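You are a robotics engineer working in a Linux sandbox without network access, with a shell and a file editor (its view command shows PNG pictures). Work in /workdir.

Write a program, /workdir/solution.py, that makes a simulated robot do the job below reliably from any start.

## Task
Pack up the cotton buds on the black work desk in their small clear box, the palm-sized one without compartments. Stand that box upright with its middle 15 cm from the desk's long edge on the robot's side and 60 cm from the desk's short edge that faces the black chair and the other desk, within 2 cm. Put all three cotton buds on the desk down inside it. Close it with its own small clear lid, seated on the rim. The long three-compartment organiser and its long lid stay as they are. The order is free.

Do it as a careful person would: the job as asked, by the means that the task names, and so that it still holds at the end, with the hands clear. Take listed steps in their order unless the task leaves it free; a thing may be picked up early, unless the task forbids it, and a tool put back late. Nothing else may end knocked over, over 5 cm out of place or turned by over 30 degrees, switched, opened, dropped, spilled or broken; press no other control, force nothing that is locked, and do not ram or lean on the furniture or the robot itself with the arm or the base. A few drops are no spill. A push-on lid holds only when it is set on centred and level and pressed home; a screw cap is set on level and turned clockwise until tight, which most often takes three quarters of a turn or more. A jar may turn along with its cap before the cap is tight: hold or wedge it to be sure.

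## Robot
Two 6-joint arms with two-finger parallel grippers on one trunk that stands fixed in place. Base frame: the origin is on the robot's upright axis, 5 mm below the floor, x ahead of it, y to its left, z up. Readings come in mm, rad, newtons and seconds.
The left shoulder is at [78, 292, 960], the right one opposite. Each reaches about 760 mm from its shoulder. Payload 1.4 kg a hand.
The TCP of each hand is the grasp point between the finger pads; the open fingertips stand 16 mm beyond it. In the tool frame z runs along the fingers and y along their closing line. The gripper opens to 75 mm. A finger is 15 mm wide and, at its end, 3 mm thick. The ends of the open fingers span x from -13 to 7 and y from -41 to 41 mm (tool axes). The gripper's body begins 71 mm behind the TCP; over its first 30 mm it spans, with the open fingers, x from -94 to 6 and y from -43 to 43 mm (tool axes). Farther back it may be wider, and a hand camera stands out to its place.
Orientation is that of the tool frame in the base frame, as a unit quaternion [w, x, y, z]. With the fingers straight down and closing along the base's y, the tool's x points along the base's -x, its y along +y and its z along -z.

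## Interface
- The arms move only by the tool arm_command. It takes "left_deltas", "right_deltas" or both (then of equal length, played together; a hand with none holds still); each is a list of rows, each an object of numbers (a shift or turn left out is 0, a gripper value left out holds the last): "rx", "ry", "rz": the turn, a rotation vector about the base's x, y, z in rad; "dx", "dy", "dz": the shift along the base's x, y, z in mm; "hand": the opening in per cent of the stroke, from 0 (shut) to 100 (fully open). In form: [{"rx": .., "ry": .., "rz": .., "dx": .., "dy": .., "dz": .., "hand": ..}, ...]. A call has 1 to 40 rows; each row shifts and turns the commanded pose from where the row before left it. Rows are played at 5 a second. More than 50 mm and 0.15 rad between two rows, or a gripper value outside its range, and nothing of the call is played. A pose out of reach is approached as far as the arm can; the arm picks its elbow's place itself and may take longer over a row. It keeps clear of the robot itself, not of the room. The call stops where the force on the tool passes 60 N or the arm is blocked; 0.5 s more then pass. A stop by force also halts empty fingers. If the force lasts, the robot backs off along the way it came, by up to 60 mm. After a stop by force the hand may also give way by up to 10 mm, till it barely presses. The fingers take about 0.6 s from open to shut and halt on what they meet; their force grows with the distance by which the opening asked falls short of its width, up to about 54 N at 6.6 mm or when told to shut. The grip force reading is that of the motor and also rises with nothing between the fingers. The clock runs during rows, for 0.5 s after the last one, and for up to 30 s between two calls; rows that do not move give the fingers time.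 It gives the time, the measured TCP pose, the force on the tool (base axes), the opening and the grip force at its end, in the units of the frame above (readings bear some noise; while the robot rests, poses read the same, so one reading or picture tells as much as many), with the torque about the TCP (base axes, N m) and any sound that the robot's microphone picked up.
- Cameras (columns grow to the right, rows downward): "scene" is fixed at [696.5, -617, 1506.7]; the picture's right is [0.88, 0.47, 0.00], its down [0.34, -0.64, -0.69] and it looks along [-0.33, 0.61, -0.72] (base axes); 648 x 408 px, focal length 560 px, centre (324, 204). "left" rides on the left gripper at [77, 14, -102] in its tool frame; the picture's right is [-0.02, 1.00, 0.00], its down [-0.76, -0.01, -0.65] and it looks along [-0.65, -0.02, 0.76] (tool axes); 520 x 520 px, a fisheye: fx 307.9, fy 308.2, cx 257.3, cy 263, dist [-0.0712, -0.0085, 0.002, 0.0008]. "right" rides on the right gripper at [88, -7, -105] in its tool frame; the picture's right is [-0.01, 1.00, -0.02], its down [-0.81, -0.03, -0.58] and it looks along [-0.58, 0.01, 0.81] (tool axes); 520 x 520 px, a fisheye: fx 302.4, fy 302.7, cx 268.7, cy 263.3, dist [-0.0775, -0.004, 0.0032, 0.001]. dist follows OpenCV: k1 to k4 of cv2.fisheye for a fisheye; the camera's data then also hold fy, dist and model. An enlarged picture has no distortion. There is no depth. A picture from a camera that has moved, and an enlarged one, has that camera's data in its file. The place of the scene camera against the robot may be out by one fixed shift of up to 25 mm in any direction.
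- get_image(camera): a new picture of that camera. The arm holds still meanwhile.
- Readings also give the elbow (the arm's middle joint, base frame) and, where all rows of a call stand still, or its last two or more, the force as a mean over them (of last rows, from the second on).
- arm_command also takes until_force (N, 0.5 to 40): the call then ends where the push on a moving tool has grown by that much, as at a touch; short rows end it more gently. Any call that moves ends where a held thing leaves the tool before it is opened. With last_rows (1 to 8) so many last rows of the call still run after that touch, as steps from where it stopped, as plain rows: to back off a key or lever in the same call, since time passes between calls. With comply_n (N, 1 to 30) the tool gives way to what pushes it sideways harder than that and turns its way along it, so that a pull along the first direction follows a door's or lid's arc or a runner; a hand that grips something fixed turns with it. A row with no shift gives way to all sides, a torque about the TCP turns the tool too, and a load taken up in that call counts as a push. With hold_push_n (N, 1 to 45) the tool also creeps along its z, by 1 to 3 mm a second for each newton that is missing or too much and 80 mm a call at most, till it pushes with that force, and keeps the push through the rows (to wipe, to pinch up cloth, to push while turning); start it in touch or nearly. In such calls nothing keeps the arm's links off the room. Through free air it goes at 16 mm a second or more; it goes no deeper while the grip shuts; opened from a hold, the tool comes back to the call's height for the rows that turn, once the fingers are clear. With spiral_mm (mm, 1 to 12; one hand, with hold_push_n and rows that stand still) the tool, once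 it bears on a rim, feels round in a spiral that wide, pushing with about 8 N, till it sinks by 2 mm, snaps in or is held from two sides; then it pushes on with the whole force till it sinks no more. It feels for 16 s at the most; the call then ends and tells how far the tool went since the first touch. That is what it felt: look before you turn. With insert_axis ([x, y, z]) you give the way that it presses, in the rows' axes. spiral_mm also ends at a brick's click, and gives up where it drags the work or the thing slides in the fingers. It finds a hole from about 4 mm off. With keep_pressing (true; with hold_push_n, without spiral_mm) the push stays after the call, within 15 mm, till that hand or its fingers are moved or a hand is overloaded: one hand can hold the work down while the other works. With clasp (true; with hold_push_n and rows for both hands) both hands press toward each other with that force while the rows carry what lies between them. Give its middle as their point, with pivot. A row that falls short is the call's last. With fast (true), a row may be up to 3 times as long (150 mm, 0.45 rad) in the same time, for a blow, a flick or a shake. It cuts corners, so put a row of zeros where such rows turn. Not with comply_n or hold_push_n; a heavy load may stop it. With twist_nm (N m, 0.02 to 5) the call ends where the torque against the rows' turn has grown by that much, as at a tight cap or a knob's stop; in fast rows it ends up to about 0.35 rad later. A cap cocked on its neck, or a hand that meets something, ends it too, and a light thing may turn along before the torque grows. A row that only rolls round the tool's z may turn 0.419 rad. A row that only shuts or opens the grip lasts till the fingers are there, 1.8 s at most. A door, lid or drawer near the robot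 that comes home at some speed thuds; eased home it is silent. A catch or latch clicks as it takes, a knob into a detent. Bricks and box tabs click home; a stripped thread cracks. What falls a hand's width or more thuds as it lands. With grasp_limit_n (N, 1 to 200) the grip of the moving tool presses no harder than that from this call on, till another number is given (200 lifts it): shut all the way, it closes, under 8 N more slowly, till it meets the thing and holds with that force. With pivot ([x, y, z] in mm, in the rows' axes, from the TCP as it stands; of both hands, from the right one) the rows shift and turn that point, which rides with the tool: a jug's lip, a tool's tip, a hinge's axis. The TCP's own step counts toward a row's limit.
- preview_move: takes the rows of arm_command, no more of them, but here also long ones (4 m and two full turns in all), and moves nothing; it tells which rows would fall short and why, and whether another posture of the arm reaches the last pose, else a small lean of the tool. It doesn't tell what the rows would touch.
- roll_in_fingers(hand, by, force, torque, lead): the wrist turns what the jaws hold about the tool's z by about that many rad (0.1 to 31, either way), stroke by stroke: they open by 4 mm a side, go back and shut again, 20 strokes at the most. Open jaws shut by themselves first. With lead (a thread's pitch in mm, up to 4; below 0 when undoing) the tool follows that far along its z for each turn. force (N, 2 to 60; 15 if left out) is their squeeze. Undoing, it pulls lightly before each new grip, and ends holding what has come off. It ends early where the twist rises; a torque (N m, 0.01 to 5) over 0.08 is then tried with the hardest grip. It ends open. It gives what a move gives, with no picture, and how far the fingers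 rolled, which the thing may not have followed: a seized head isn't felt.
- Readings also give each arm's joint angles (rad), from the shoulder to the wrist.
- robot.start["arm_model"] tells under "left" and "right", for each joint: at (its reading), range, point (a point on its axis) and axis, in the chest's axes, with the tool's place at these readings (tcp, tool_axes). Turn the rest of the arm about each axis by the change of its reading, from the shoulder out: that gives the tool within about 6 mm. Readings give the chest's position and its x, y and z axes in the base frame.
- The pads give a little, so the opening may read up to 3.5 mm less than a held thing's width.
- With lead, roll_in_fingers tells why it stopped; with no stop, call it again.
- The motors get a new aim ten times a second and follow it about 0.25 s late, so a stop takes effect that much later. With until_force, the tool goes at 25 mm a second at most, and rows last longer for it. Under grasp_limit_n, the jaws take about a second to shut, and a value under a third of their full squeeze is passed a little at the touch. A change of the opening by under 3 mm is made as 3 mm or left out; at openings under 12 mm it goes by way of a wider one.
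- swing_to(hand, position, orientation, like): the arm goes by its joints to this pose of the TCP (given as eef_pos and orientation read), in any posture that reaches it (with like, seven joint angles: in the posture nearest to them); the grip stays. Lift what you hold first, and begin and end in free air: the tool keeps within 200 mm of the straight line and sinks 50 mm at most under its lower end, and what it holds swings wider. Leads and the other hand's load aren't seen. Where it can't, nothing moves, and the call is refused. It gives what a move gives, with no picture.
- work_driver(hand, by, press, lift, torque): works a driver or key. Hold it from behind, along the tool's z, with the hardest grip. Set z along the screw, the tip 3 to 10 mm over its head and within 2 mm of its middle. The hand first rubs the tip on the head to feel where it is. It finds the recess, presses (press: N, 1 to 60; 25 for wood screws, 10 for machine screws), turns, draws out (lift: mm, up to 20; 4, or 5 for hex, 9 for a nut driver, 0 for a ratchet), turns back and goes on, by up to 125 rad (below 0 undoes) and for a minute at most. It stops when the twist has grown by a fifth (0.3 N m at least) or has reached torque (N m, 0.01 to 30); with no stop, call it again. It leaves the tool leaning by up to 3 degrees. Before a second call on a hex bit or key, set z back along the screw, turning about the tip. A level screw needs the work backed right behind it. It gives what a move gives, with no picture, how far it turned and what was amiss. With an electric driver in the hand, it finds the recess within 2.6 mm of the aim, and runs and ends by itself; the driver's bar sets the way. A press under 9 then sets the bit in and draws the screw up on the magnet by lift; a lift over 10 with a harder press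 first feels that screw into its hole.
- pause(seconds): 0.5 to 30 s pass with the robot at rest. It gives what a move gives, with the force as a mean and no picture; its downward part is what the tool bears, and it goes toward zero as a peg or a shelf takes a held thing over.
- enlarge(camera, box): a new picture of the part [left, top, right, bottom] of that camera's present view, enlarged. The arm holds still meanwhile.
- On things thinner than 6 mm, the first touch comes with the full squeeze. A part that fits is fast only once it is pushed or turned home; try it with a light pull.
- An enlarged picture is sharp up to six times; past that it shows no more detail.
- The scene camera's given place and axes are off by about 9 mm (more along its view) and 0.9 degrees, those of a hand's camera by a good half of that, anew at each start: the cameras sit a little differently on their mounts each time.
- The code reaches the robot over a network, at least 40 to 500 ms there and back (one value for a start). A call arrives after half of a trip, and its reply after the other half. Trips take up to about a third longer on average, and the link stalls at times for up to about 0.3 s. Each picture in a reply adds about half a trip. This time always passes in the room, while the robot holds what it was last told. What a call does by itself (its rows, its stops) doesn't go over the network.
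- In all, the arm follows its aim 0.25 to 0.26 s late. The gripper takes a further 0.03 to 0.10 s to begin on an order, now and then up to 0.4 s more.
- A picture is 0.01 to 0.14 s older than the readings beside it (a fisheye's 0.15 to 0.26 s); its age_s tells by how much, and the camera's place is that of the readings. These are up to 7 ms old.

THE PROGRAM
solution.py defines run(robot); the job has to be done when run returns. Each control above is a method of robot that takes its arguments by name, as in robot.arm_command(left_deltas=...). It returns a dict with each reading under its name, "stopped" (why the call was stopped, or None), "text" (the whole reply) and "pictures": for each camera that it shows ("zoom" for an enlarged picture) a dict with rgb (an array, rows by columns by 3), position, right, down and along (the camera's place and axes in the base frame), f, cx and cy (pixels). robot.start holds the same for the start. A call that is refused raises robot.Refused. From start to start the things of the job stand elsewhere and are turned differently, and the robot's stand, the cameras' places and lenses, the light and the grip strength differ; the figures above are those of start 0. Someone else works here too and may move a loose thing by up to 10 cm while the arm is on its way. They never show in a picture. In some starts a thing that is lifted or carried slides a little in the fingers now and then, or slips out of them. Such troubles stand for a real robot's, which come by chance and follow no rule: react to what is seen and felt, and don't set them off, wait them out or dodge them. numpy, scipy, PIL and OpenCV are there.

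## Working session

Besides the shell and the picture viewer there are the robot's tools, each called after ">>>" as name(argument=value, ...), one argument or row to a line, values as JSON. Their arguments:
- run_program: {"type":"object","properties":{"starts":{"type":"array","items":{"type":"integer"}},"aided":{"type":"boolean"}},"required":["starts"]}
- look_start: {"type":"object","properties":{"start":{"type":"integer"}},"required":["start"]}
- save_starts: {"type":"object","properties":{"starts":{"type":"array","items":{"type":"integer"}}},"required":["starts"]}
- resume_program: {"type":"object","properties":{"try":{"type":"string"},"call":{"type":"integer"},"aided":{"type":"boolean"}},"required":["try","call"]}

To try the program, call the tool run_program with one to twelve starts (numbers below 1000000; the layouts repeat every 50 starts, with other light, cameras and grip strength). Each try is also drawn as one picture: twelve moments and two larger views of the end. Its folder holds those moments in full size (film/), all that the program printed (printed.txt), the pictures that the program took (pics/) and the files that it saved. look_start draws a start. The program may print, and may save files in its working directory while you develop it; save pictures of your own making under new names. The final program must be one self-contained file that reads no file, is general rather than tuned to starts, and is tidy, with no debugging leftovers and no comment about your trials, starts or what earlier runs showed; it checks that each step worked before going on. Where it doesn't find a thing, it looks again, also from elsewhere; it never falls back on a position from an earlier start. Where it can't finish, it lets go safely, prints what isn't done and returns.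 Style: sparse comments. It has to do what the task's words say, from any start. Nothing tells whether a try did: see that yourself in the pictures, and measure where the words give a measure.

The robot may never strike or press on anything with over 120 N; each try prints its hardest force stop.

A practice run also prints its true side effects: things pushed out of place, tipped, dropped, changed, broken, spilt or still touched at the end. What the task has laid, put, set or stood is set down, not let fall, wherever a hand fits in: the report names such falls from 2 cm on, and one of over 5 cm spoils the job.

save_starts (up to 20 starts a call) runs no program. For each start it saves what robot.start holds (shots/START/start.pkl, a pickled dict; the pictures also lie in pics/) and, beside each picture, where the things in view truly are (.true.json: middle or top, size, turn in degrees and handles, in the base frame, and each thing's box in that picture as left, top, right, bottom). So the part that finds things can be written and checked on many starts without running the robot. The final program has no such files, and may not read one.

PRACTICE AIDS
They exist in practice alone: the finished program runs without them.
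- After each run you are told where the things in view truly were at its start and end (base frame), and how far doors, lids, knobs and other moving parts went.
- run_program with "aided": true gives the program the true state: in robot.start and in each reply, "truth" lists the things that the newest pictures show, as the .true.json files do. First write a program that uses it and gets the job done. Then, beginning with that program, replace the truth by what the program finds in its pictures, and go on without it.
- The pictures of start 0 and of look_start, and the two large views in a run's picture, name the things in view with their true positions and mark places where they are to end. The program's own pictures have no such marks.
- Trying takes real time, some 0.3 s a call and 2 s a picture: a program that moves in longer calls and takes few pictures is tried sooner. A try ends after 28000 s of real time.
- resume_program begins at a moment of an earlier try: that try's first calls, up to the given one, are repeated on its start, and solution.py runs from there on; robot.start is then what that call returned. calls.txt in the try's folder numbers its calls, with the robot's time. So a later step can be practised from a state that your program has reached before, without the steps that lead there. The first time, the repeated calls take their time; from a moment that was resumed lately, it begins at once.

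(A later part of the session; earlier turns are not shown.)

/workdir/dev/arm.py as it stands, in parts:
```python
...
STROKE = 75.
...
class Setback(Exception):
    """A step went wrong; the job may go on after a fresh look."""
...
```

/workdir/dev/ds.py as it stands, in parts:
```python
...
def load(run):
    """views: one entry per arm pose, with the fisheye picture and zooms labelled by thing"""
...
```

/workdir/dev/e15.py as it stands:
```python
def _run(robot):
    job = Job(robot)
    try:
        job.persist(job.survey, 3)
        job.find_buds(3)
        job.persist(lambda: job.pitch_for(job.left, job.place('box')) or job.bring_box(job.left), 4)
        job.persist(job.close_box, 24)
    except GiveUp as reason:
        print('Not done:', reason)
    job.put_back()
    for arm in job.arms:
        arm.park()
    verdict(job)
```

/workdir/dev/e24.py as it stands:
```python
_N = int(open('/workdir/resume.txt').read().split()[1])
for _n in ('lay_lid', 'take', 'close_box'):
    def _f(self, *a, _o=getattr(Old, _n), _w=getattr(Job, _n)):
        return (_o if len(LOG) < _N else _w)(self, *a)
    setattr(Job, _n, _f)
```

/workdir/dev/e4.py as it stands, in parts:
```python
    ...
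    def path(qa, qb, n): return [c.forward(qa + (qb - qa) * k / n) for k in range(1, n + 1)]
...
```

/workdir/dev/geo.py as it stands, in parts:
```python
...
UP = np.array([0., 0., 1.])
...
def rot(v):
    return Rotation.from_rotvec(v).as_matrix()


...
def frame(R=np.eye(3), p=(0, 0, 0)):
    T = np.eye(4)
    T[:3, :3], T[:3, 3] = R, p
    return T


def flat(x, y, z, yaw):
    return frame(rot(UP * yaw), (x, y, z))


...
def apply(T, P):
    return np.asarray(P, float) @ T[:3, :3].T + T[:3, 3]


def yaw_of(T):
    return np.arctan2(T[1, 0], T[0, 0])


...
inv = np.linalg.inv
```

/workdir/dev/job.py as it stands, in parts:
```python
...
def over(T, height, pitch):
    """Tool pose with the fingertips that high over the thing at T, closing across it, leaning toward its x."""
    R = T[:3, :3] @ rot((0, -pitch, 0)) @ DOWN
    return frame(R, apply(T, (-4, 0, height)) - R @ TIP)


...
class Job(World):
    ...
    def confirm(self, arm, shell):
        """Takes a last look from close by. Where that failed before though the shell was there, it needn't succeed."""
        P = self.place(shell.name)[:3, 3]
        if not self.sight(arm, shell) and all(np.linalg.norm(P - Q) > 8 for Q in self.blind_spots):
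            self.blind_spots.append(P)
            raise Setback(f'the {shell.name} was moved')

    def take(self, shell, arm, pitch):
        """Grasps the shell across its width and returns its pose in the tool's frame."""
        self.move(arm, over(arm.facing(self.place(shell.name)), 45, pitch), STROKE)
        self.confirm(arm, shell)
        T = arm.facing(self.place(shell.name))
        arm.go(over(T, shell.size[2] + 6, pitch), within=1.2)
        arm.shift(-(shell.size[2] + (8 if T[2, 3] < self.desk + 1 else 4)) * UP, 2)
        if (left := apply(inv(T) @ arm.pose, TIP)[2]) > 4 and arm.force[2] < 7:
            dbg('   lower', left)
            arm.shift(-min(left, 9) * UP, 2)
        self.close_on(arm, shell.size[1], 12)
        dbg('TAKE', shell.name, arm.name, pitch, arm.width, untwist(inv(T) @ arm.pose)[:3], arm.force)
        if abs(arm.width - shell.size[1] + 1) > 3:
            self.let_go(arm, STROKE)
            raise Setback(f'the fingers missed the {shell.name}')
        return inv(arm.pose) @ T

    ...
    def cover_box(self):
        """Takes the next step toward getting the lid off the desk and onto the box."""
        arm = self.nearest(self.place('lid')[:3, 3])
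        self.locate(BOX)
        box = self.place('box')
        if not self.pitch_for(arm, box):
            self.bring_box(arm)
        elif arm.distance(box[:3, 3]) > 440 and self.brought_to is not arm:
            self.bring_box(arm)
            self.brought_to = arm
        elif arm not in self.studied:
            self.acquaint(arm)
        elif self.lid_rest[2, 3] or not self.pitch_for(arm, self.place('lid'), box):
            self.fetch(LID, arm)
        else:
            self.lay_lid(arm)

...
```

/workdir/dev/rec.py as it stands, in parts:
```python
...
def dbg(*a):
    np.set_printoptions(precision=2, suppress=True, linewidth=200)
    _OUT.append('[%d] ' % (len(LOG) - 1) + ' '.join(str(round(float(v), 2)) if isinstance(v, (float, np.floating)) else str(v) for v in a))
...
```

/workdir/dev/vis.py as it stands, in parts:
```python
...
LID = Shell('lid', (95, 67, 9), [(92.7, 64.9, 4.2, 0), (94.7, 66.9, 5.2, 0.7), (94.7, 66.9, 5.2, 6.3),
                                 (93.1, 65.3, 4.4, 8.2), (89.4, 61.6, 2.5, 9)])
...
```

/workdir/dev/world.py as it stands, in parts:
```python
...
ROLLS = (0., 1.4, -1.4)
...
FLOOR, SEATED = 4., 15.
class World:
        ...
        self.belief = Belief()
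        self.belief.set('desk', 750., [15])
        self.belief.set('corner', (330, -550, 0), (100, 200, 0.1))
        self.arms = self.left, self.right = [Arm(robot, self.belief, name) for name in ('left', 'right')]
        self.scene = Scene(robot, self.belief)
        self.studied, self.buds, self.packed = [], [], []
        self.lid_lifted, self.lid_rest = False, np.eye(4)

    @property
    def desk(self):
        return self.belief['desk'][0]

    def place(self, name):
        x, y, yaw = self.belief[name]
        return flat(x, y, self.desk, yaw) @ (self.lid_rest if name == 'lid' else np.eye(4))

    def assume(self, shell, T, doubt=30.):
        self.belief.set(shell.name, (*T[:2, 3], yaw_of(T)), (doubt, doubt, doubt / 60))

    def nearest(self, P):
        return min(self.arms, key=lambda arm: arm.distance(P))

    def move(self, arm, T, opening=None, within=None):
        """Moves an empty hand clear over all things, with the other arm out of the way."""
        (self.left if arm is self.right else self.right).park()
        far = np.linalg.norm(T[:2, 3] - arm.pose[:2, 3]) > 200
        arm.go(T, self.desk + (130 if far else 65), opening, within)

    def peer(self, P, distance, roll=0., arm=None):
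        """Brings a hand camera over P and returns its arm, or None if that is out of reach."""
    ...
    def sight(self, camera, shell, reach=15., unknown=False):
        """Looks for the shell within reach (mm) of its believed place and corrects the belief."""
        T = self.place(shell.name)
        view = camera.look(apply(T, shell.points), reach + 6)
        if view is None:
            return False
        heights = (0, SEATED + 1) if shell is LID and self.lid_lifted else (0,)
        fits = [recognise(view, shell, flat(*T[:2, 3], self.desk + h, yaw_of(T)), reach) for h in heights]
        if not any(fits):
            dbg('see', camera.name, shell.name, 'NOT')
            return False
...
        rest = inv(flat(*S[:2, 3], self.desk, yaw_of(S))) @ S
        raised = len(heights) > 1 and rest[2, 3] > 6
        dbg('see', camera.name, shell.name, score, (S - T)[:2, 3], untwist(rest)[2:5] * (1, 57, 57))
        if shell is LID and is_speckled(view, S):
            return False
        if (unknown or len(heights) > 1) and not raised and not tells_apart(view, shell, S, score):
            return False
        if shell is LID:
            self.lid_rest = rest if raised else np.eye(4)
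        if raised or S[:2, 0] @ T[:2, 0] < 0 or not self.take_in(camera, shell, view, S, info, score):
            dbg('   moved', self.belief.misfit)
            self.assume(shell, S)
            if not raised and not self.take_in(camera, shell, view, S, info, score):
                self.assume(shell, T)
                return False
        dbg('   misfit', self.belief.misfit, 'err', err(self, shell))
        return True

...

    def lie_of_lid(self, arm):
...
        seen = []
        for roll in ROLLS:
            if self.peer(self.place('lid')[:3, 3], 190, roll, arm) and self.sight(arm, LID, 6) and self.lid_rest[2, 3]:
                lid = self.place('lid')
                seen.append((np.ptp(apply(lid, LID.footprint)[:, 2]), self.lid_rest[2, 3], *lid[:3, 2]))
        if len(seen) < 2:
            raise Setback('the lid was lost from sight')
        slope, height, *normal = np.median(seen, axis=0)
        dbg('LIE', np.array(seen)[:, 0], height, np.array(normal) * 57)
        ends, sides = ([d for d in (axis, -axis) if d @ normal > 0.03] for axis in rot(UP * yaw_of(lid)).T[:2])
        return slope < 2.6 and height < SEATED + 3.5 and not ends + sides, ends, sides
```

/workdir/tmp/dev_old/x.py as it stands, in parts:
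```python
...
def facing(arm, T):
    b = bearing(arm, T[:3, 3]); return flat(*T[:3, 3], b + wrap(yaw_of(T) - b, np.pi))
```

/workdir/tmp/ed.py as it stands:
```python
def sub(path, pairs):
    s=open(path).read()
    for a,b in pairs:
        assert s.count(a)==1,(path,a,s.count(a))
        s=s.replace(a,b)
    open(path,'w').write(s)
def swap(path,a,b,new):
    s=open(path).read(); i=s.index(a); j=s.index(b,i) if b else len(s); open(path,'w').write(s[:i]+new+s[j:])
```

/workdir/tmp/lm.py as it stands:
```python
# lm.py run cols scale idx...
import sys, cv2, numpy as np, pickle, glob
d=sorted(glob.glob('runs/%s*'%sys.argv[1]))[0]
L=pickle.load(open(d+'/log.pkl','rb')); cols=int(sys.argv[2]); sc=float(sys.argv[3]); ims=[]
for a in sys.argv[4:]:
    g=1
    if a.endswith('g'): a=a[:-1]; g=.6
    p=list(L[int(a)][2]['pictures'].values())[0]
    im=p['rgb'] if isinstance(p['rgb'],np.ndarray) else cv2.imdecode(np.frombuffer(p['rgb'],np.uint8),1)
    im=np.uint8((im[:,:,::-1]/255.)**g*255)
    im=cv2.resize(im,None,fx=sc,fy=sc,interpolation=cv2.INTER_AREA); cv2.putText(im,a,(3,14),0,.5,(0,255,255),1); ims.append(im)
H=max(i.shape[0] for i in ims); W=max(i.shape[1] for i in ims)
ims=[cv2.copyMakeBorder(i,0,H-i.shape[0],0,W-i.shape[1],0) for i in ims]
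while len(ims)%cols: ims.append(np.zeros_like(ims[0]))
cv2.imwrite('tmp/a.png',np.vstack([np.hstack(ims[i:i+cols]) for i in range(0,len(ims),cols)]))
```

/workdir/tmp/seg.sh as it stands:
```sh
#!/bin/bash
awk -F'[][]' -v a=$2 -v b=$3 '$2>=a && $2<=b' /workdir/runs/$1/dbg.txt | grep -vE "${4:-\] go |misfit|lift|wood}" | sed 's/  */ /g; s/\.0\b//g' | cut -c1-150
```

```bash
cd /workdir && python3 - <<'E'
import sys; sys.path.insert(0,'tmp')
from ed import *
swap('dev/world.py',"    def lie_of_lid",None,'''    def lie_of_lid(self, arm):
        """Whether the lid lies level on its seat, and the ends and long sides toward which it slopes down."""
        seen = [self.place('lid') for roll in ROLLS
                if self.peer(self.place('lid')[:3, 3], 190, roll, arm) and self.sight(arm, LID, 6) and self.lid_raised]
        if len(seen) < 2:
            raise Setback('the lid was lost from sight')
        normal, middle = np.median(seen, axis=0)[:3, 2:].T
        slope = np.median([np.ptp(apply(T, LID.footprint)[:, 2]) for T in seen])
        self.assume(LID, frame(seen[-1][:3, :3], middle), 3)
        ground = flat(*middle[:2], self.desk, yaw_of(seen[-1]))
        self.lid_rest = inv(ground) @ frame(rot(np.cross(UP, normal)) @ ground[:3, :3], middle)
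        dbg('LIE', slope, self.lid_rest[2, 3], normal * 57)
        ends, sides = ([d for d in (axis, -axis) if d @ normal > 0.03] for axis in ground[:3, :2].T)
        return slope < 2.6 and self.lid_rest[2, 3] < SEATED + 3.5 and not ends + sides, ends, sides
''')
sub('dev/world.py',[("""    def place(self, name):
""","""    @property
    def lid_raised(self):
        return self.lid_rest[2, 3] > 0

    def place(self, name):
"""),
("""        S, info, score = max(filter(None, fits), key=lambda fit: fit[2] + 0.15 * (fit[0][2, 3] > self.desk + 12))
""","""        S, info, score = max(filter(None, fits), key=lambda fit: fit[2] + 0.15 * (12 < fit[0][2, 3] - self.desk < 22))
""")])
sub('dev/job.py',[("""        self.move(arm, over(arm.facing(self.place(shell.name)), 45, pitch), STROKE)
        self.confirm(arm, shell)
""","""        on_box = shell is LID and self.lid_raised
        self.move(arm, over(arm.facing(self.place(shell.name)), 45, pitch), STROKE)
        if not on_box:
            self.confirm(arm, shell)
"""),("(8 if T[2, 3] < self.desk + 1 else 4)","(6 if on_box else 8)"),
("elif self.lid_rest[2, 3] or not","elif self.lid_raised or not")])
E
./build.sh x.py job55.py old.py job.py e15.py e24.py
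```

```text
(no output)
```

>>> resume_program(
  try="055_start51",
  call=115,
  aided=true,
)

```text
start 51: the program ran to its end; ended at 1467 s after 404 calls; force stops 0; side effects: none; picture: runs/057_start51/film.png
truly, at the start (base frame, mm): cotton bud box middle [401.0, -124.0, 768.0], turned -3.0 degrees; work desk top [652.0, 47.0, 758.0], turned -91.0 degrees; cotton bud middle [428.0, 196.0, 760.0], turned -139.0 degrees; cotton bud middle [357.0, -3.0, 760.0], turned 64.0 degrees; cotton bud middle [586.0, 70.0, 760.0], turned 91.0 degrees; cotton bud box lid middle [582.0, -150.0, 763.0], turned 29.0 degrees; practice tile middle [559.0, 397.0, 763.0], turned -18.0 degrees
truly, at the end (base frame, mm): cotton bud box middle [450.0, 91.0, 768.0], turned 5.0 degrees; work desk top [652.0, 47.0, 758.0], turned -91.0 degrees; cotton bud middle [429.0, 209.0, 760.0], turned -158.0 degrees; cotton bud middle [358.0, 42.0, 760.0], turned 85.0 degrees; cotton bud middle [586.0, 70.0, 760.0], turned 91.0 degrees; cotton bud box lid middle [451.0, 80.0, 780.0], turned 4.0 degrees; practice tile middle [559.0, 397.0, 763.0], turned -18.0 degrees; sixty second key middle [616.0, 502.0, 848.0], slid to -0.0 (shut 0.0, open 2.0); nail lamp middle [651.0, 544.0, 803.0], turned -91.0 degrees
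truly, parts that move: sixty second key slides from 0 (shut) to 2 (open) mm: -0 at the start, -0 to -0 on the way, -0 at the end; thirty second key slides from 0 (shut) to 2 (open) mm: -0 at the start, -0 to -0 on the way, -0 at the end
Not done: the box was moved
VERDICT goal [ 4. 47.] buds 0 lid [  1. -11.  12.] 6 setbacks 6 sets 1 presses 11
```

```bash
cd /workdir && bash tmp/seg.sh 057_start51 115 300 "\] go |wood|rival|rim|misfit|moved [0-9]|lift|fit |see " | cut -c1-120 | head -40
```

```text
[115] REL NUDGE box [381, -109] -12 lid [ -3. -11. 12.] -1 tilt 6 [14. 30.] belief [-5. -5.]
[123] LIE 9.57 16.59 [-2.69 -5.25 56.7 ]
[125] pushed right 0.1 7.06
[128] REL NUDGE box [390, -73] -12 lid [ -2. -11. 12.] -1 tilt 6 [14. 30.] belief [-3. 4.]
[133] PRESS [ 0.22 1.58 44.46] [-0.2 -1. 6.6]
[135] REL PRESSED box [390, -73] -12 lid [ -2. -11. 12.] -1 tilt 6 [14. 29.] belief [-2. -0.]
[143] LIE 8.89 16.62 [-2.19 -5.39 56.71]
[147] TAKE lid right 0.1 66.7 [ 1.13 0.78 17.51] [-2.1 -1.2 2.2]
[150] SETBACK the box was moved
[163] LIE 7.83 16.72 [-1.92 -5.27 56.73]
[165] pushed right 0.1 7.38
[168] REL NUDGE box [398, -36] -11 lid [ -2. -11. 12.] 0 tilt 6 [14. 30.] belief [-2. 4.]
[174] PRESS [-1.01 1.81 44.44] [-1.7 -1. 6.1]
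[176] REL PRESSED box [398, -35] -11 lid [ -2. -11. 12.] -1 tilt 6 [14. 29.] belief [-7. 1.]
[184] LIE 7.35 16.68 [-1.51 -5.58 56.71]
[186] pushed right 0.1 5.94
[189] REL NUDGE box [402, 1] -9 lid [ -2. -11. 12.] 0 tilt 6 [14. 29.] belief [1. 5.]
[194] PRESS [-0.9 2.75 44.44] [-4.2 -4.1 4.8]
[196] REL PRESSED box [402, 2] -9 lid [ -2. -11. 12.] 0 tilt 6 [14. 29.] belief [-6. 0.]
[204] LIE 7.24 16.95 [-1.03 -5.73 56.7 ]
[209] TAKE lid right 0.1 66.7 [-0.4 -1.07 17.26] [-1.2 -0.3 2. ]
[212] SETBACK the box was moved
[225] LIE 7.13 17.37 [-1.06 -5.59 56.72]
[227] pushed right 0.1 6.4
[230] REL NUDGE box [405, 39] -6 lid [ -1. -11. 12.] -1 tilt 6 [14. 29.] belief [1. 3.]
[235] PRESS [ 1.1 2.8 44.86] [7.6 3.5 6. ]
[237] REL PRESSED box [406, 39] -7 lid [ -2. -11. 12.] 0 tilt 6 [14. 29.] belief [-3. 0.]
[245] LIE 8.63 21.38 [-0.99 -6.94 56.57]
[248] pushed right 0.1 9.46
[251] REL NUDGE box [408, 79] -4 lid [ -1. -11. 12.] 0 tilt 6 [14. 29.] belief [0. 2.]
[256] PRESS [ 0.26 2.4 45.1 ] [-4.8 -5.5 3.4]
[258] REL PRESSED box [408, 80] -4 lid [ -1. -11. 12.] 0 tilt 6 [14. 29.] belief [-3. -1.]
[266] LIE 10.46 21.78 [ 1.09 -5.54 56.73]
[271] TAKE lid right 0.1 66.7 [ 0.35 -2.5 13.7 ] [-1. -0.9 1.5]
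[274] SETBACK the box was moved
[287] LIE 8.21 25.04 [ 0.7 -6.52 56.62]
[290] pushed right 0.1 9.71
[293] REL NUDGE box [409, 120] -1 lid [ 0. -11. 12.] 0 tilt 6 [14. 29.] belief [-0. 1.]
[298] PRESS [ 0.47 2.8 54.14] [-3. -3.2 1.3]
[300] REL PRESSED box [410, 121] -1 lid [ -1. -11. 12.] -1 tilt 6 [14. 29.] belief [-1. -1.]
```

```bash
cd /workdir && bash tmp/seg.sh 057_start51 147 150 "xxx"; python3 - <<'E'
import pickle
L=pickle.load(open('/workdir/runs/057_start51/log.pkl','rb'))
for k in (143,150):
    print(k,[(t['name'],t['centre'],t['tilt']) for t in L[k][2]['truth'] if 'box' in t['name']])
E
python3 tmp/lm.py 057_start51 3 0.7 139g 143g 150g
```

```text
[147] TAKE lid right 0.1 66.7 [ 1.13 0.78 17.51] [-2.1 -1.2 2.2]
[148] lift 12 [-3.69 0.43 12.9 ] [0.25 2.38 0.17]
[149] go [-0.31 0.21 1.16] 0.57
[150] fit 0 0.25
[150] see right box NOT
[150] SETBACK the box was moved
143 [('cotton bud box', [390.0, -73.0, 768.0], 0), ('cotton bud box lid', [388.0, -84.0, 780.0], 6)]
150 [('cotton bud box', [387.0, -158.0, 779.0], 6), ('cotton bud box lid', [385.0, -168.0, 792.0], 1)]
```

View /workdir/tmp/a.png

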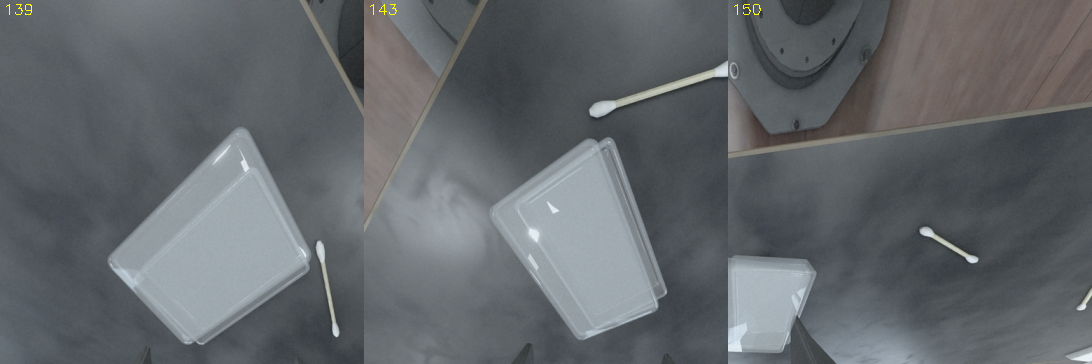

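```bash
cd /workdir; ls; cat build.sh; wc -l dev/geo.py dev/vis.py dev/arm.py dev/world.py dev/job.py dev/x.py dev/rec.py; ls runs | tail -20; df -h . | tail -1
```

```text
__pycache__
args.txt
build.sh
dev
pics
resume.txt
runs
shots
solution.py
start0
tmp
#!/bin/bash
# usage: build.sh part... ; development build with the call recorder
cd /workdir/dev; cat geo.py vis.py arm.py world.py "$@" | grep -v '#dev$' | sed 's/^def run(robot)/def _run(robot)/' > ../solution.py; cat rec.py >> ../solution.py; python3 -m py_compile ../solution.py
   55 dev/geo.py
  398 dev/vis.py
  370 dev/arm.py
  255 dev/world.py
  466 dev/job.py
   37 dev/x.py
   44 dev/rec.py
 1625 total
052_start106
052_start107
052_start110
052_start112
052_start114
052_start121
052_start123
052_start75
053_start121
054_start121
055_start121
055_start171
055_start21
055_start51
055_start54
055_start63
055_start64
055_start71
056_start51
057_start51
/dev/vda        252G   13G   69G  16% /
```

```bash
cd /workdir; cat dev/geo.py dev/arm.py
```

```text
import re
from contextlib import suppress
from itertools import islice, product

import numpy as np
import cv2
from scipy import ndimage
from scipy.spatial.transform import Rotation

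UP = np.array([0., 0., 1.])


def unit(v):
    return v / np.linalg.norm(v, axis=-1, keepdims=True)


def rot(v):
    return Rotation.from_rotvec(v).as_matrix()


def rotvec(R):
    return Rotation.from_matrix(R).as_rotvec()


def frame(R=np.eye(3), p=(0, 0, 0)):
    T = np.eye(4)
    T[:3, :3], T[:3, 3] = R, p
    return T


def flat(x, y, z, yaw):
    return frame(rot(UP * yaw), (x, y, z))


def twist(v):
    return frame(rot(v[3:]), v[:3])


def untwist(T):
    return np.r_[T[:3, 3], rotvec(T[:3, :3])]


def apply(T, P):
    return np.asarray(P, float) @ T[:3, :3].T + T[:3, 3]


def yaw_of(T):
    return np.arctan2(T[1, 0], T[0, 0])


def wrap(a, period=2 * np.pi):
    return (a + period / 2) % period - period / 2


inv = np.linalg.inv
from vis import *  #dev


JOINTS = [0, 1, 3, 4, 5, 6]
DOWN = np.diag([-1., 1., -1.])
STROKE = 75.
TIP = np.array([6., 0., 16.])
CLEAR_RAY = np.array([-0.26, 0., 0.966])


class Setback(Exception):
    """A step went wrong; the job may go on after a fresh look."""


class GiveUp(Exception):
    """The job cannot go on."""


class Belief:
    """Kalman filter over the robot's calibration errors and the places of things."""

    def __init__(self):
        self.x, self.cov, self.slots = np.zeros(0), np.zeros((0, 0)), {}

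    def __getitem__(self, name):
        return self.x[self.slots[name]]

    def __contains__(self, name):
        return name in self.slots

    def set(self, name, mean, sigma):
        if name not in self.slots:
            n = len(sigma)
            self.slots[name] = np.arange(n) + len(self.x)
            self.x, self.cov = np.pad(self.x, (0, n)), np.pad(self.cov, (0, n))
        self.fade(name, 0., sigma)
        self.x[self.slots[name]] = mean

    def fade(self, name, keep, sigma):
        k = self.slots[name]
        self.x[k] *= keep
        self.cov[k] *= keep
        self.cov[:, k] *= keep
        self.cov[k, k] += (1 - keep ** 2) * np.square(sigma)

    def update(self, names, residual, gate=np.inf):
        """Takes in residual() = 0, given in standard deviations, unless it is over gate of them off."""
        k = np.concatenate([self.slots[n] for n in names])
        prior = self.x.copy()
        for _ in range(3):
            r = residual()
            H = np.zeros((len(r), len(prior)))
            for i in k:
                self.x[i] += 1e-5
                H[:, i] = (residual() - r) / 1e-5
                self.x[i] -= 1e-5
            surprise = -r - H @ (prior - self.x)
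            weight = inv(H @ self.cov @ H.T + np.eye(len(r)))
            gain = self.cov @ H.T @ weight
            self.x = prior + gain @ surprise
        self.misfit = np.sqrt(surprise @ weight @ surprise)
        if self.misfit > gate:
            self.x = prior
            return False
        rest = np.eye(len(prior)) - gain @ H
        self.cov = rest @ self.cov @ rest.T + gain @ gain.T
        return True


class Chain:
    """Kinematics of one arm, in the frame of its readings."""

    def __init__(self, model, chest):
        self.model, self.chest = model, frame(p=chest)
        self.at = np.array(model['at'])[JOINTS]
        self.low, self.high = np.array(model['range'])[JOINTS].T
        self.side = -np.sign(model['axis'][0][2])
        _, points, tool = self.joints(np.array([0, 0, 1, 1, 1, 0]) * np.pi / 2)
        self.base, self.shoulder = points[0, :2], points[1] - np.r_[points[0, :2], 0]
        self.upper, fore = points[2, 2] - points[1, 2], points[3] - points[2]
        self.fore, self.crook = np.linalg.norm(fore), np.arctan2(fore[2], fore[0])
        self.drop = points[3, 2] - points[4, 2]
        self.wrist = apply(inv(tool), np.r_[points[3, :2], points[4, 2]])
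        self.low[2] = self.crook + 0.15

    def joints(self, q):
        T, axes, points = self.chest, [], []
        for j, turn in zip(JOINTS, q - self.at):
            axis, point = unit(np.array(self.model['axis'][j])), np.array(self.model['point'][j])
            axes.append(T[:3, :3] @ axis)
            points.append(apply(T, point))
            R = rot(axis * turn)
            T = T @ frame(R, point - R @ point)
        return np.array(axes), np.array(points), T @ frame(np.array(self.model['tool_axes']).T, self.model['tcp'])

    def forward(self, q):
        return self.joints(q)[2]

    def solve(self, T):
        """Joint angles for a tool pose, and how far (mm) the arm could still stretch there."""
        w = apply(T, self.wrist)
        bearing = np.arctan2(*(w[:2] - self.base)[::-1])
        R = rot(UP * -bearing) @ T[:3, :3]
        pitch, swing = np.arctan2(R[0, 2], R[2, 2]) % (2 * np.pi), np.arcsin(np.clip(R[1, 2], -1, 1))
        rolled = (rot((0, pitch - np.pi, 0)) @ rot((swing, 0, 0)) @ DOWN).T @ R
        r = np.linalg.norm(w[:2] - self.base) - self.shoulder[0] - self.drop * np.sin(pitch)
        z = w[2] - self.shoulder[2] - self.drop * np.cos(pitch)
        a, b = self.upper, self.fore
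        bend = np.arccos(np.clip((r * r + z * z - a * a - b * b) / (2 * a * b), -1, 1))
        lean = np.arctan2(r, z) - np.arctan2(b * np.sin(bend), a + b * np.cos(bend))
        q = np.array([-self.side * bearing, lean, bend + self.crook, pitch - lean - bend - self.crook,
                      np.pi / 2 + self.side * swing, -self.side * yaw_of(rolled)])
        return q, a + b - np.hypot(r, z)

    def reaches(self, T, spare=8., margin=0.08):
        q, slack = self.solve(T)
        return slack >= spare and np.all((q > self.low + margin) & (q < self.high - margin))

    def error_modes(self, q):
        """Tool shifts and turns due to joint offsets, sag under weight and a misplaced base."""
        axes, points, tool = self.joints(q)
        tcp, eye = tool[:3, 3], np.eye(3)
        by_joint = np.c_[np.cross(axes, tcp - points), axes].T
        loads = [(1.2, points[1:3].mean(axis=0)), (1.0, points[2:4].mean(axis=0)),
                 (1.4, apply(tool, (-40, 0, -130)))]
        torque = [sum(kg * np.cross(c - points[j], -0.01 * UP) @ axes[j] for kg, c in loads[j - 1:]) for j in (1, 2, 3)]
        tilt = np.c_[np.cross(eye[:2], tcp - points[0]), eye[:2]].T
        return np.hstack([by_joint, by_joint[:, 1:4] * torque, np.eye(6)[:, :3], tilt])


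class Camera:
    """A camera whose true pose, eye(), depends on the belief's states."""

    def __init__(self, robot, belief, name):
        self.robot, self.belief, self.name = robot, belief, name
        self.lens = robot.start['pictures'][name]

    def look(self, points=None, margin=0., eye=None):
        """The whole picture, or an enlarged one of the points (None if they are out of sight)."""
        eye = self.eye() if eye is None else eye
        if points is None:
            return View(self.robot.get_image(camera=self.name)['pictures'][self.name], eye)
        whole = View(self.lens, eye)
        uv, pad = whole.project(points), margin / whole.pixel_mm(np.mean(points, axis=0))
        box = np.clip([uv.min(axis=0) - pad, uv.max(axis=0) + pad], 0, whole.grey.shape[::-1]).astype(int)
        if np.min(box[1] - box[0]) < 12:
            return None
        view = View(self.robot.enlarge(camera=self.name, box=box.ravel().tolist())['pictures']['zoom'], eye)
        VIEWS.append((len(LOG) - 1, view.T))  #dbg
        return view


class Scene(Camera):
    def __init__(self, robot, belief):
        super().__init__(robot, belief, 'scene')
        self.given, self.states = camera_frame(self.lens), ['scene']
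        belief.set('scene', 0., [15, 15, 20, .015, .015, .015])

    def eye(self):
        return self.given @ twist(self.belief['scene'])


def shifted(T, shift, turn=(0, 0, 0)):
    return frame(rot(turn) @ T[:3, :3], T[:3, 3] + shift)


def difference(A, B):
    return np.r_[A[:3, 3] - B[:3, 3], rotvec(A[:3, :3] @ B[:3, :3].T)]


def straight(start, end, step=25.):
    d = difference(end, start)
    n = int(max(np.linalg.norm(d[:3]) / step, np.linalg.norm(d[3:]) / 0.12)) + 1
    return [shifted(start, d[:3] * k / n, d[3:] * k / n) for k in range(1, n + 1)]


class Arm(Camera):
    """One arm with its camera. Poses are true ones unless they are called readings or aims."""

    MODE_SIGMA = [.015, .04, .03, .04, .03, .04, .003, .005, .02, 8, 8, 8, .01, .01]
    LOCAL_SIGMA = [1.5, 1.5, 1., .004, .004, .004]
    MOUNT_SIGMA = [4, 4, 10, .008, .008, .008]
    STIFFNESS = np.array([80, 80, 80, 20, 15, 15]) * 1e3
    LEAD = np.array([.03, 0, 0, 0, .04, .04])

    def __init__(self, robot, belief, name):
        super().__init__(robot, belief, name)
        self.chain = Chain(robot.start['arm_model'][name], robot.start['chest position'])
        self.side = self.chain.side
        self.states = [name + ' ' + s for s in ('modes', 'local', 'mount')]
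        for state, sigma in zip(self.states, (self.MODE_SIGMA, self.LOCAL_SIGMA, self.MOUNT_SIGMA)):
            belief.set(state, 0., sigma)
        self.note(robot.start)
        self.aim, self.seen_at, self.parked = self.reading, self.q, False
        self.mount = inv(self.reading) @ camera_frame(self.lens)
        for x, y in ((380, 300), (380, 0), (480, 200)):
            modes = self.chain.error_modes(self.chain.solve(frame(DOWN, (x, self.side * y, 800)))[0])
            belief.update(self.states[:1], lambda: modes[:3] @ belief[self.states[0]] / (8, 8, 4))

    def note(self, reply):
        w, x, y, z = reply[self.name + '_orientation']
        self.reading = frame(Rotation.from_quat([x, y, z, w]).as_matrix(), reply[self.name + '_eef_pos'])
        self.q = self.chain.solve(self.reading)[0]
        self.modes = self.chain.error_modes(self.q)
        self.width = reply[self.name + '_grip_width']
        self.force = np.array(reply[self.name + '_contact_force'])

    def corrected(self, reading, modes):
        e = modes @ self.belief[self.states[0]] + self.belief[self.states[1]]
        return shifted(reading, e[:3], e[3:])

    def as_read(self, T):
        reading = T
        for _ in range(3):
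            modes = self.chain.error_modes(self.chain.solve(reading)[0])
            reading = T @ inv(self.corrected(reading, modes)) @ reading
        return reading

    @property
    def pose(self):
        return self.corrected(self.reading, self.modes)

    @property
    def eye_mount(self):
        return self.mount @ twist(self.belief[self.states[2]])

    def eye(self):
        return self.pose @ self.eye_mount

    def look(self, *args, **kwargs):
        # What the error model leaves over holds only near the posture in which it was seen.
        moved = np.linalg.norm((self.q - self.seen_at) / (1, 1, 1, 1, 1, 2))
        self.belief.fade(self.states[1], np.exp(-moved / 1.5), self.LOCAL_SIGMA)
        self.seen_at = self.q
        return super().look(*args, **kwargs)

    def reaches(self, T, spare=12.):
        return self.chain.reaches(self.as_read(T), spare)

    def distance(self, P):
        return np.linalg.norm(P[:2] - self.chain.base)

    def bearing(self, P):
        return np.arctan2(*(P[:2] - self.chain.base)[::-1])

    def facing(self, T):
        """The same thing's pose with its x leading away from this arm."""
        return T @ flat(0, 0, 0, np.pi * (T[:2, 0] @ (T[:2, 3] - self.chain.base) < 0))

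    def near_side(self, T):
        """1 if the y of the thing at T leads toward this arm, else -1."""
        return np.sign(T[:2, 1] @ (self.chain.base - T[:2, 3]))

    def leaning(self, P, tilt, roll):
        return rot(UP * self.bearing(P)) @ rot((0, -tilt, 0)) @ rot(UP * roll) @ DOWN

    def vantage(self, P, distance, roll):
        """Pose from which the camera sees P from about that far, as steeply as the reach allows."""
        for tilt, scale in product(np.arange(0, 0.95, 0.1), (1, 0.85, 1.2)):
            R = self.leaning(P, tilt, roll)
            T = frame(R, P - R @ (scale * distance * CLEAR_RAY + self.mount[:3, 3]))
            if apply(T, [(6, -41, 16), (6, 41, 16)])[:, 2].min() > P[2] + 35 and self.reaches(T):
                return T
        return None

    def rows(self, aims):
        self.parked = False
        for T in aims:
            step = difference(T, self.aim)
            self.aim = shifted(self.aim, step[:3], step[3:])
            yield dict(zip(('dx', 'dy', 'dz', 'rx', 'ry', 'rz'), step.tolist()))

    def play(self, aims, opening=None, **options):
        for i in range(0, len(aims), 40):
            rows = list(self.rows(aims[i:i + 40]))
            if opening is not None:
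                rows[0]['hand'] = float(100 * opening / STROKE)
            reply = self.robot.arm_command(**{self.name + '_deltas': rows}, **options)
            self.note(reply)
            shortfall = max(map(float, re.findall(r'short by ([\d.]+) mm', reply['text'])), default=0)
            if reply['stopped'] or shortfall > 5:
                self.aim = self.reading
                raise Setback(reply['stopped'] or 'a pose was out of reach')

    def grip(self, opening, force=200):
        self.play([self.aim] * 4, opening, grasp_limit_n=force)

    def shift(self, by, step=10.):
        way = straight(self.aim, self.eased(shifted(self.aim, by)), step)
        self.play(way + way[-1:])

    def lift(self, height):
        """Rises after a way down. The first step only takes up the joints' friction, which would draw the hand in."""
        slack = 6 * np.r_[unit(self.aim[:2, 3] - self.chain.base), 0] + 15 * UP
        start = self.eased(shifted(self.aim, slack + UP * max(0, self.reading[2, 3] - self.aim[2, 3])))
        way = straight(self.aim, start, 12) + straight(start, self.eased(shifted(start, height * UP)), 10)
        r0 = self.reading  #dbg
        self.play(way + way[-1:])
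        dbg('   lift', height, rot(-UP * self.bearing(r0[:3, 3])) @ (self.reading - r0)[:3, 3], np.degrees(rot(-UP * self.bearing(r0[:3, 3])) @ difference(self.reading, r0)[3:]))

    def strained(self, force, steps=8):
        """Aims that bend the soft joints till the fingertips, where they stand, push with that much more force."""
        axes, points, _ = self.chain.joints(self.q)
        bend = np.sum(axes * np.cross(apply(self.reading, TIP) - points, force), axis=1) / self.STIFFNESS
        q = self.chain.solve(self.aim)[0]
        rest = inv(self.chain.forward(q)) @ self.aim
        return [self.chain.forward(q + bend * (k + 1) / steps) @ rest for k in range(steps)]

    def eased(self, aim):
        """The aim, drawn in as far as the arm needs."""
        inward = np.r_[unit(self.chain.base - aim[:2, 3]), 0]
        options = (shifted(aim, inward * d) for d in range(0, 120, 3))
        return next((T for T in options if self.chain.reaches(shifted(T, 10 * UP), 2, 0.02)), aim)

    def curved(self, start, end, step=35.):
        """Way by the joints, at heights that run evenly from start to end."""
        a, b = self.chain.solve(start)[0], self.chain.solve(end)[0]
        n = int(max(np.linalg.norm(end[:3, 3] - start[:3, 3]) / step, np.abs(b - a).max() / 0.13)) + 1
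        while True:
            way = [self.chain.forward(a + (b - a) * k / n) for k in range(1, n)] + [end.copy()]
            for k, T in enumerate(way, 1):
                T[2, 3] = start[2, 3] + (end[2, 3] - start[2, 3]) * k / n
            steps = np.array([difference(B, A) for A, B in zip([start] + way, way)])
            if np.all(np.linalg.norm(steps.reshape(-1, 2, 3), axis=2) < (1.2 * step, 0.14)):
                return way
            if n > 200:
                raise Setback('no way was found')
            n += 1 + n // 5

    def go(self, T, level=0., opening=None, within=None, step=35.):
        """Goes to T, travelling no lower than level. Every joint arrives from the same side each time,
        so that friction and play repeat; with within (mm), the arrival is repeated till it is that close."""
        goal = self.as_read(T)
        level += goal[2, 3] - T[2, 3]
        above = self.eased(shifted(goal, UP * max(20, level - goal[2, 3])))
        lead = self.chain.forward(self.chain.solve(above)[0] + self.LEAD)
        for _ in range(6 if within else 1):
            risen = self.eased(shifted(self.aim, UP * max(0, level - self.aim[2, 3])))
            way = straight(self.aim, risen, step) + self.curved(risen, lead, step) + [lead]
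            way += straight(lead, above, 8) + [above] + straight(above, shifted(goal, UP * 8), step)
            self.play(way + straight(way[-1], goal, 3) + [goal], opening)
            self.aim = self.reading
            error = np.linalg.norm(difference(goal, self.reading) * (1, 1, .3, 20, 20, 40))
            dbg('go', difference(goal, self.reading)[:3], error)
            if not within or error < within:
                return
        if error > within + 3:
            raise Setback('the hand did not get to its place')

    def park(self):
        if not self.parked:
            self.go(frame(rot((0, -0.15, 0)) @ DOWN, (280, self.side * 450, 990)), 890, STROKE)
            self.parked = True

    def calibrate(self):
        """Finds where the camera sits on its bracket, from the fingertips that it sees."""
        seen = 0
        for opening, sides in ((STROKE, (-1, 1)), (0, (0,))):
            self.grip(opening)
            for side in sides:
                tip = TIP + (0, side * (self.width / 2 + 1), 0)
                view = self.look([tip - 8 * UP], 22, self.eye_mount)
                pixel = find_tip(view, tip)

                def residual():
                    view.T = self.eye_mount
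                    return (view.project(tip) - pixel) * view.pixel_mm(tip) / 0.25
                seen += pixel is not None and self.belief.update(self.states[2:], residual, 4.5)
                dbg('tip', self.belief.misfit, self.belief[self.states[2]])
        return seen == 3
```

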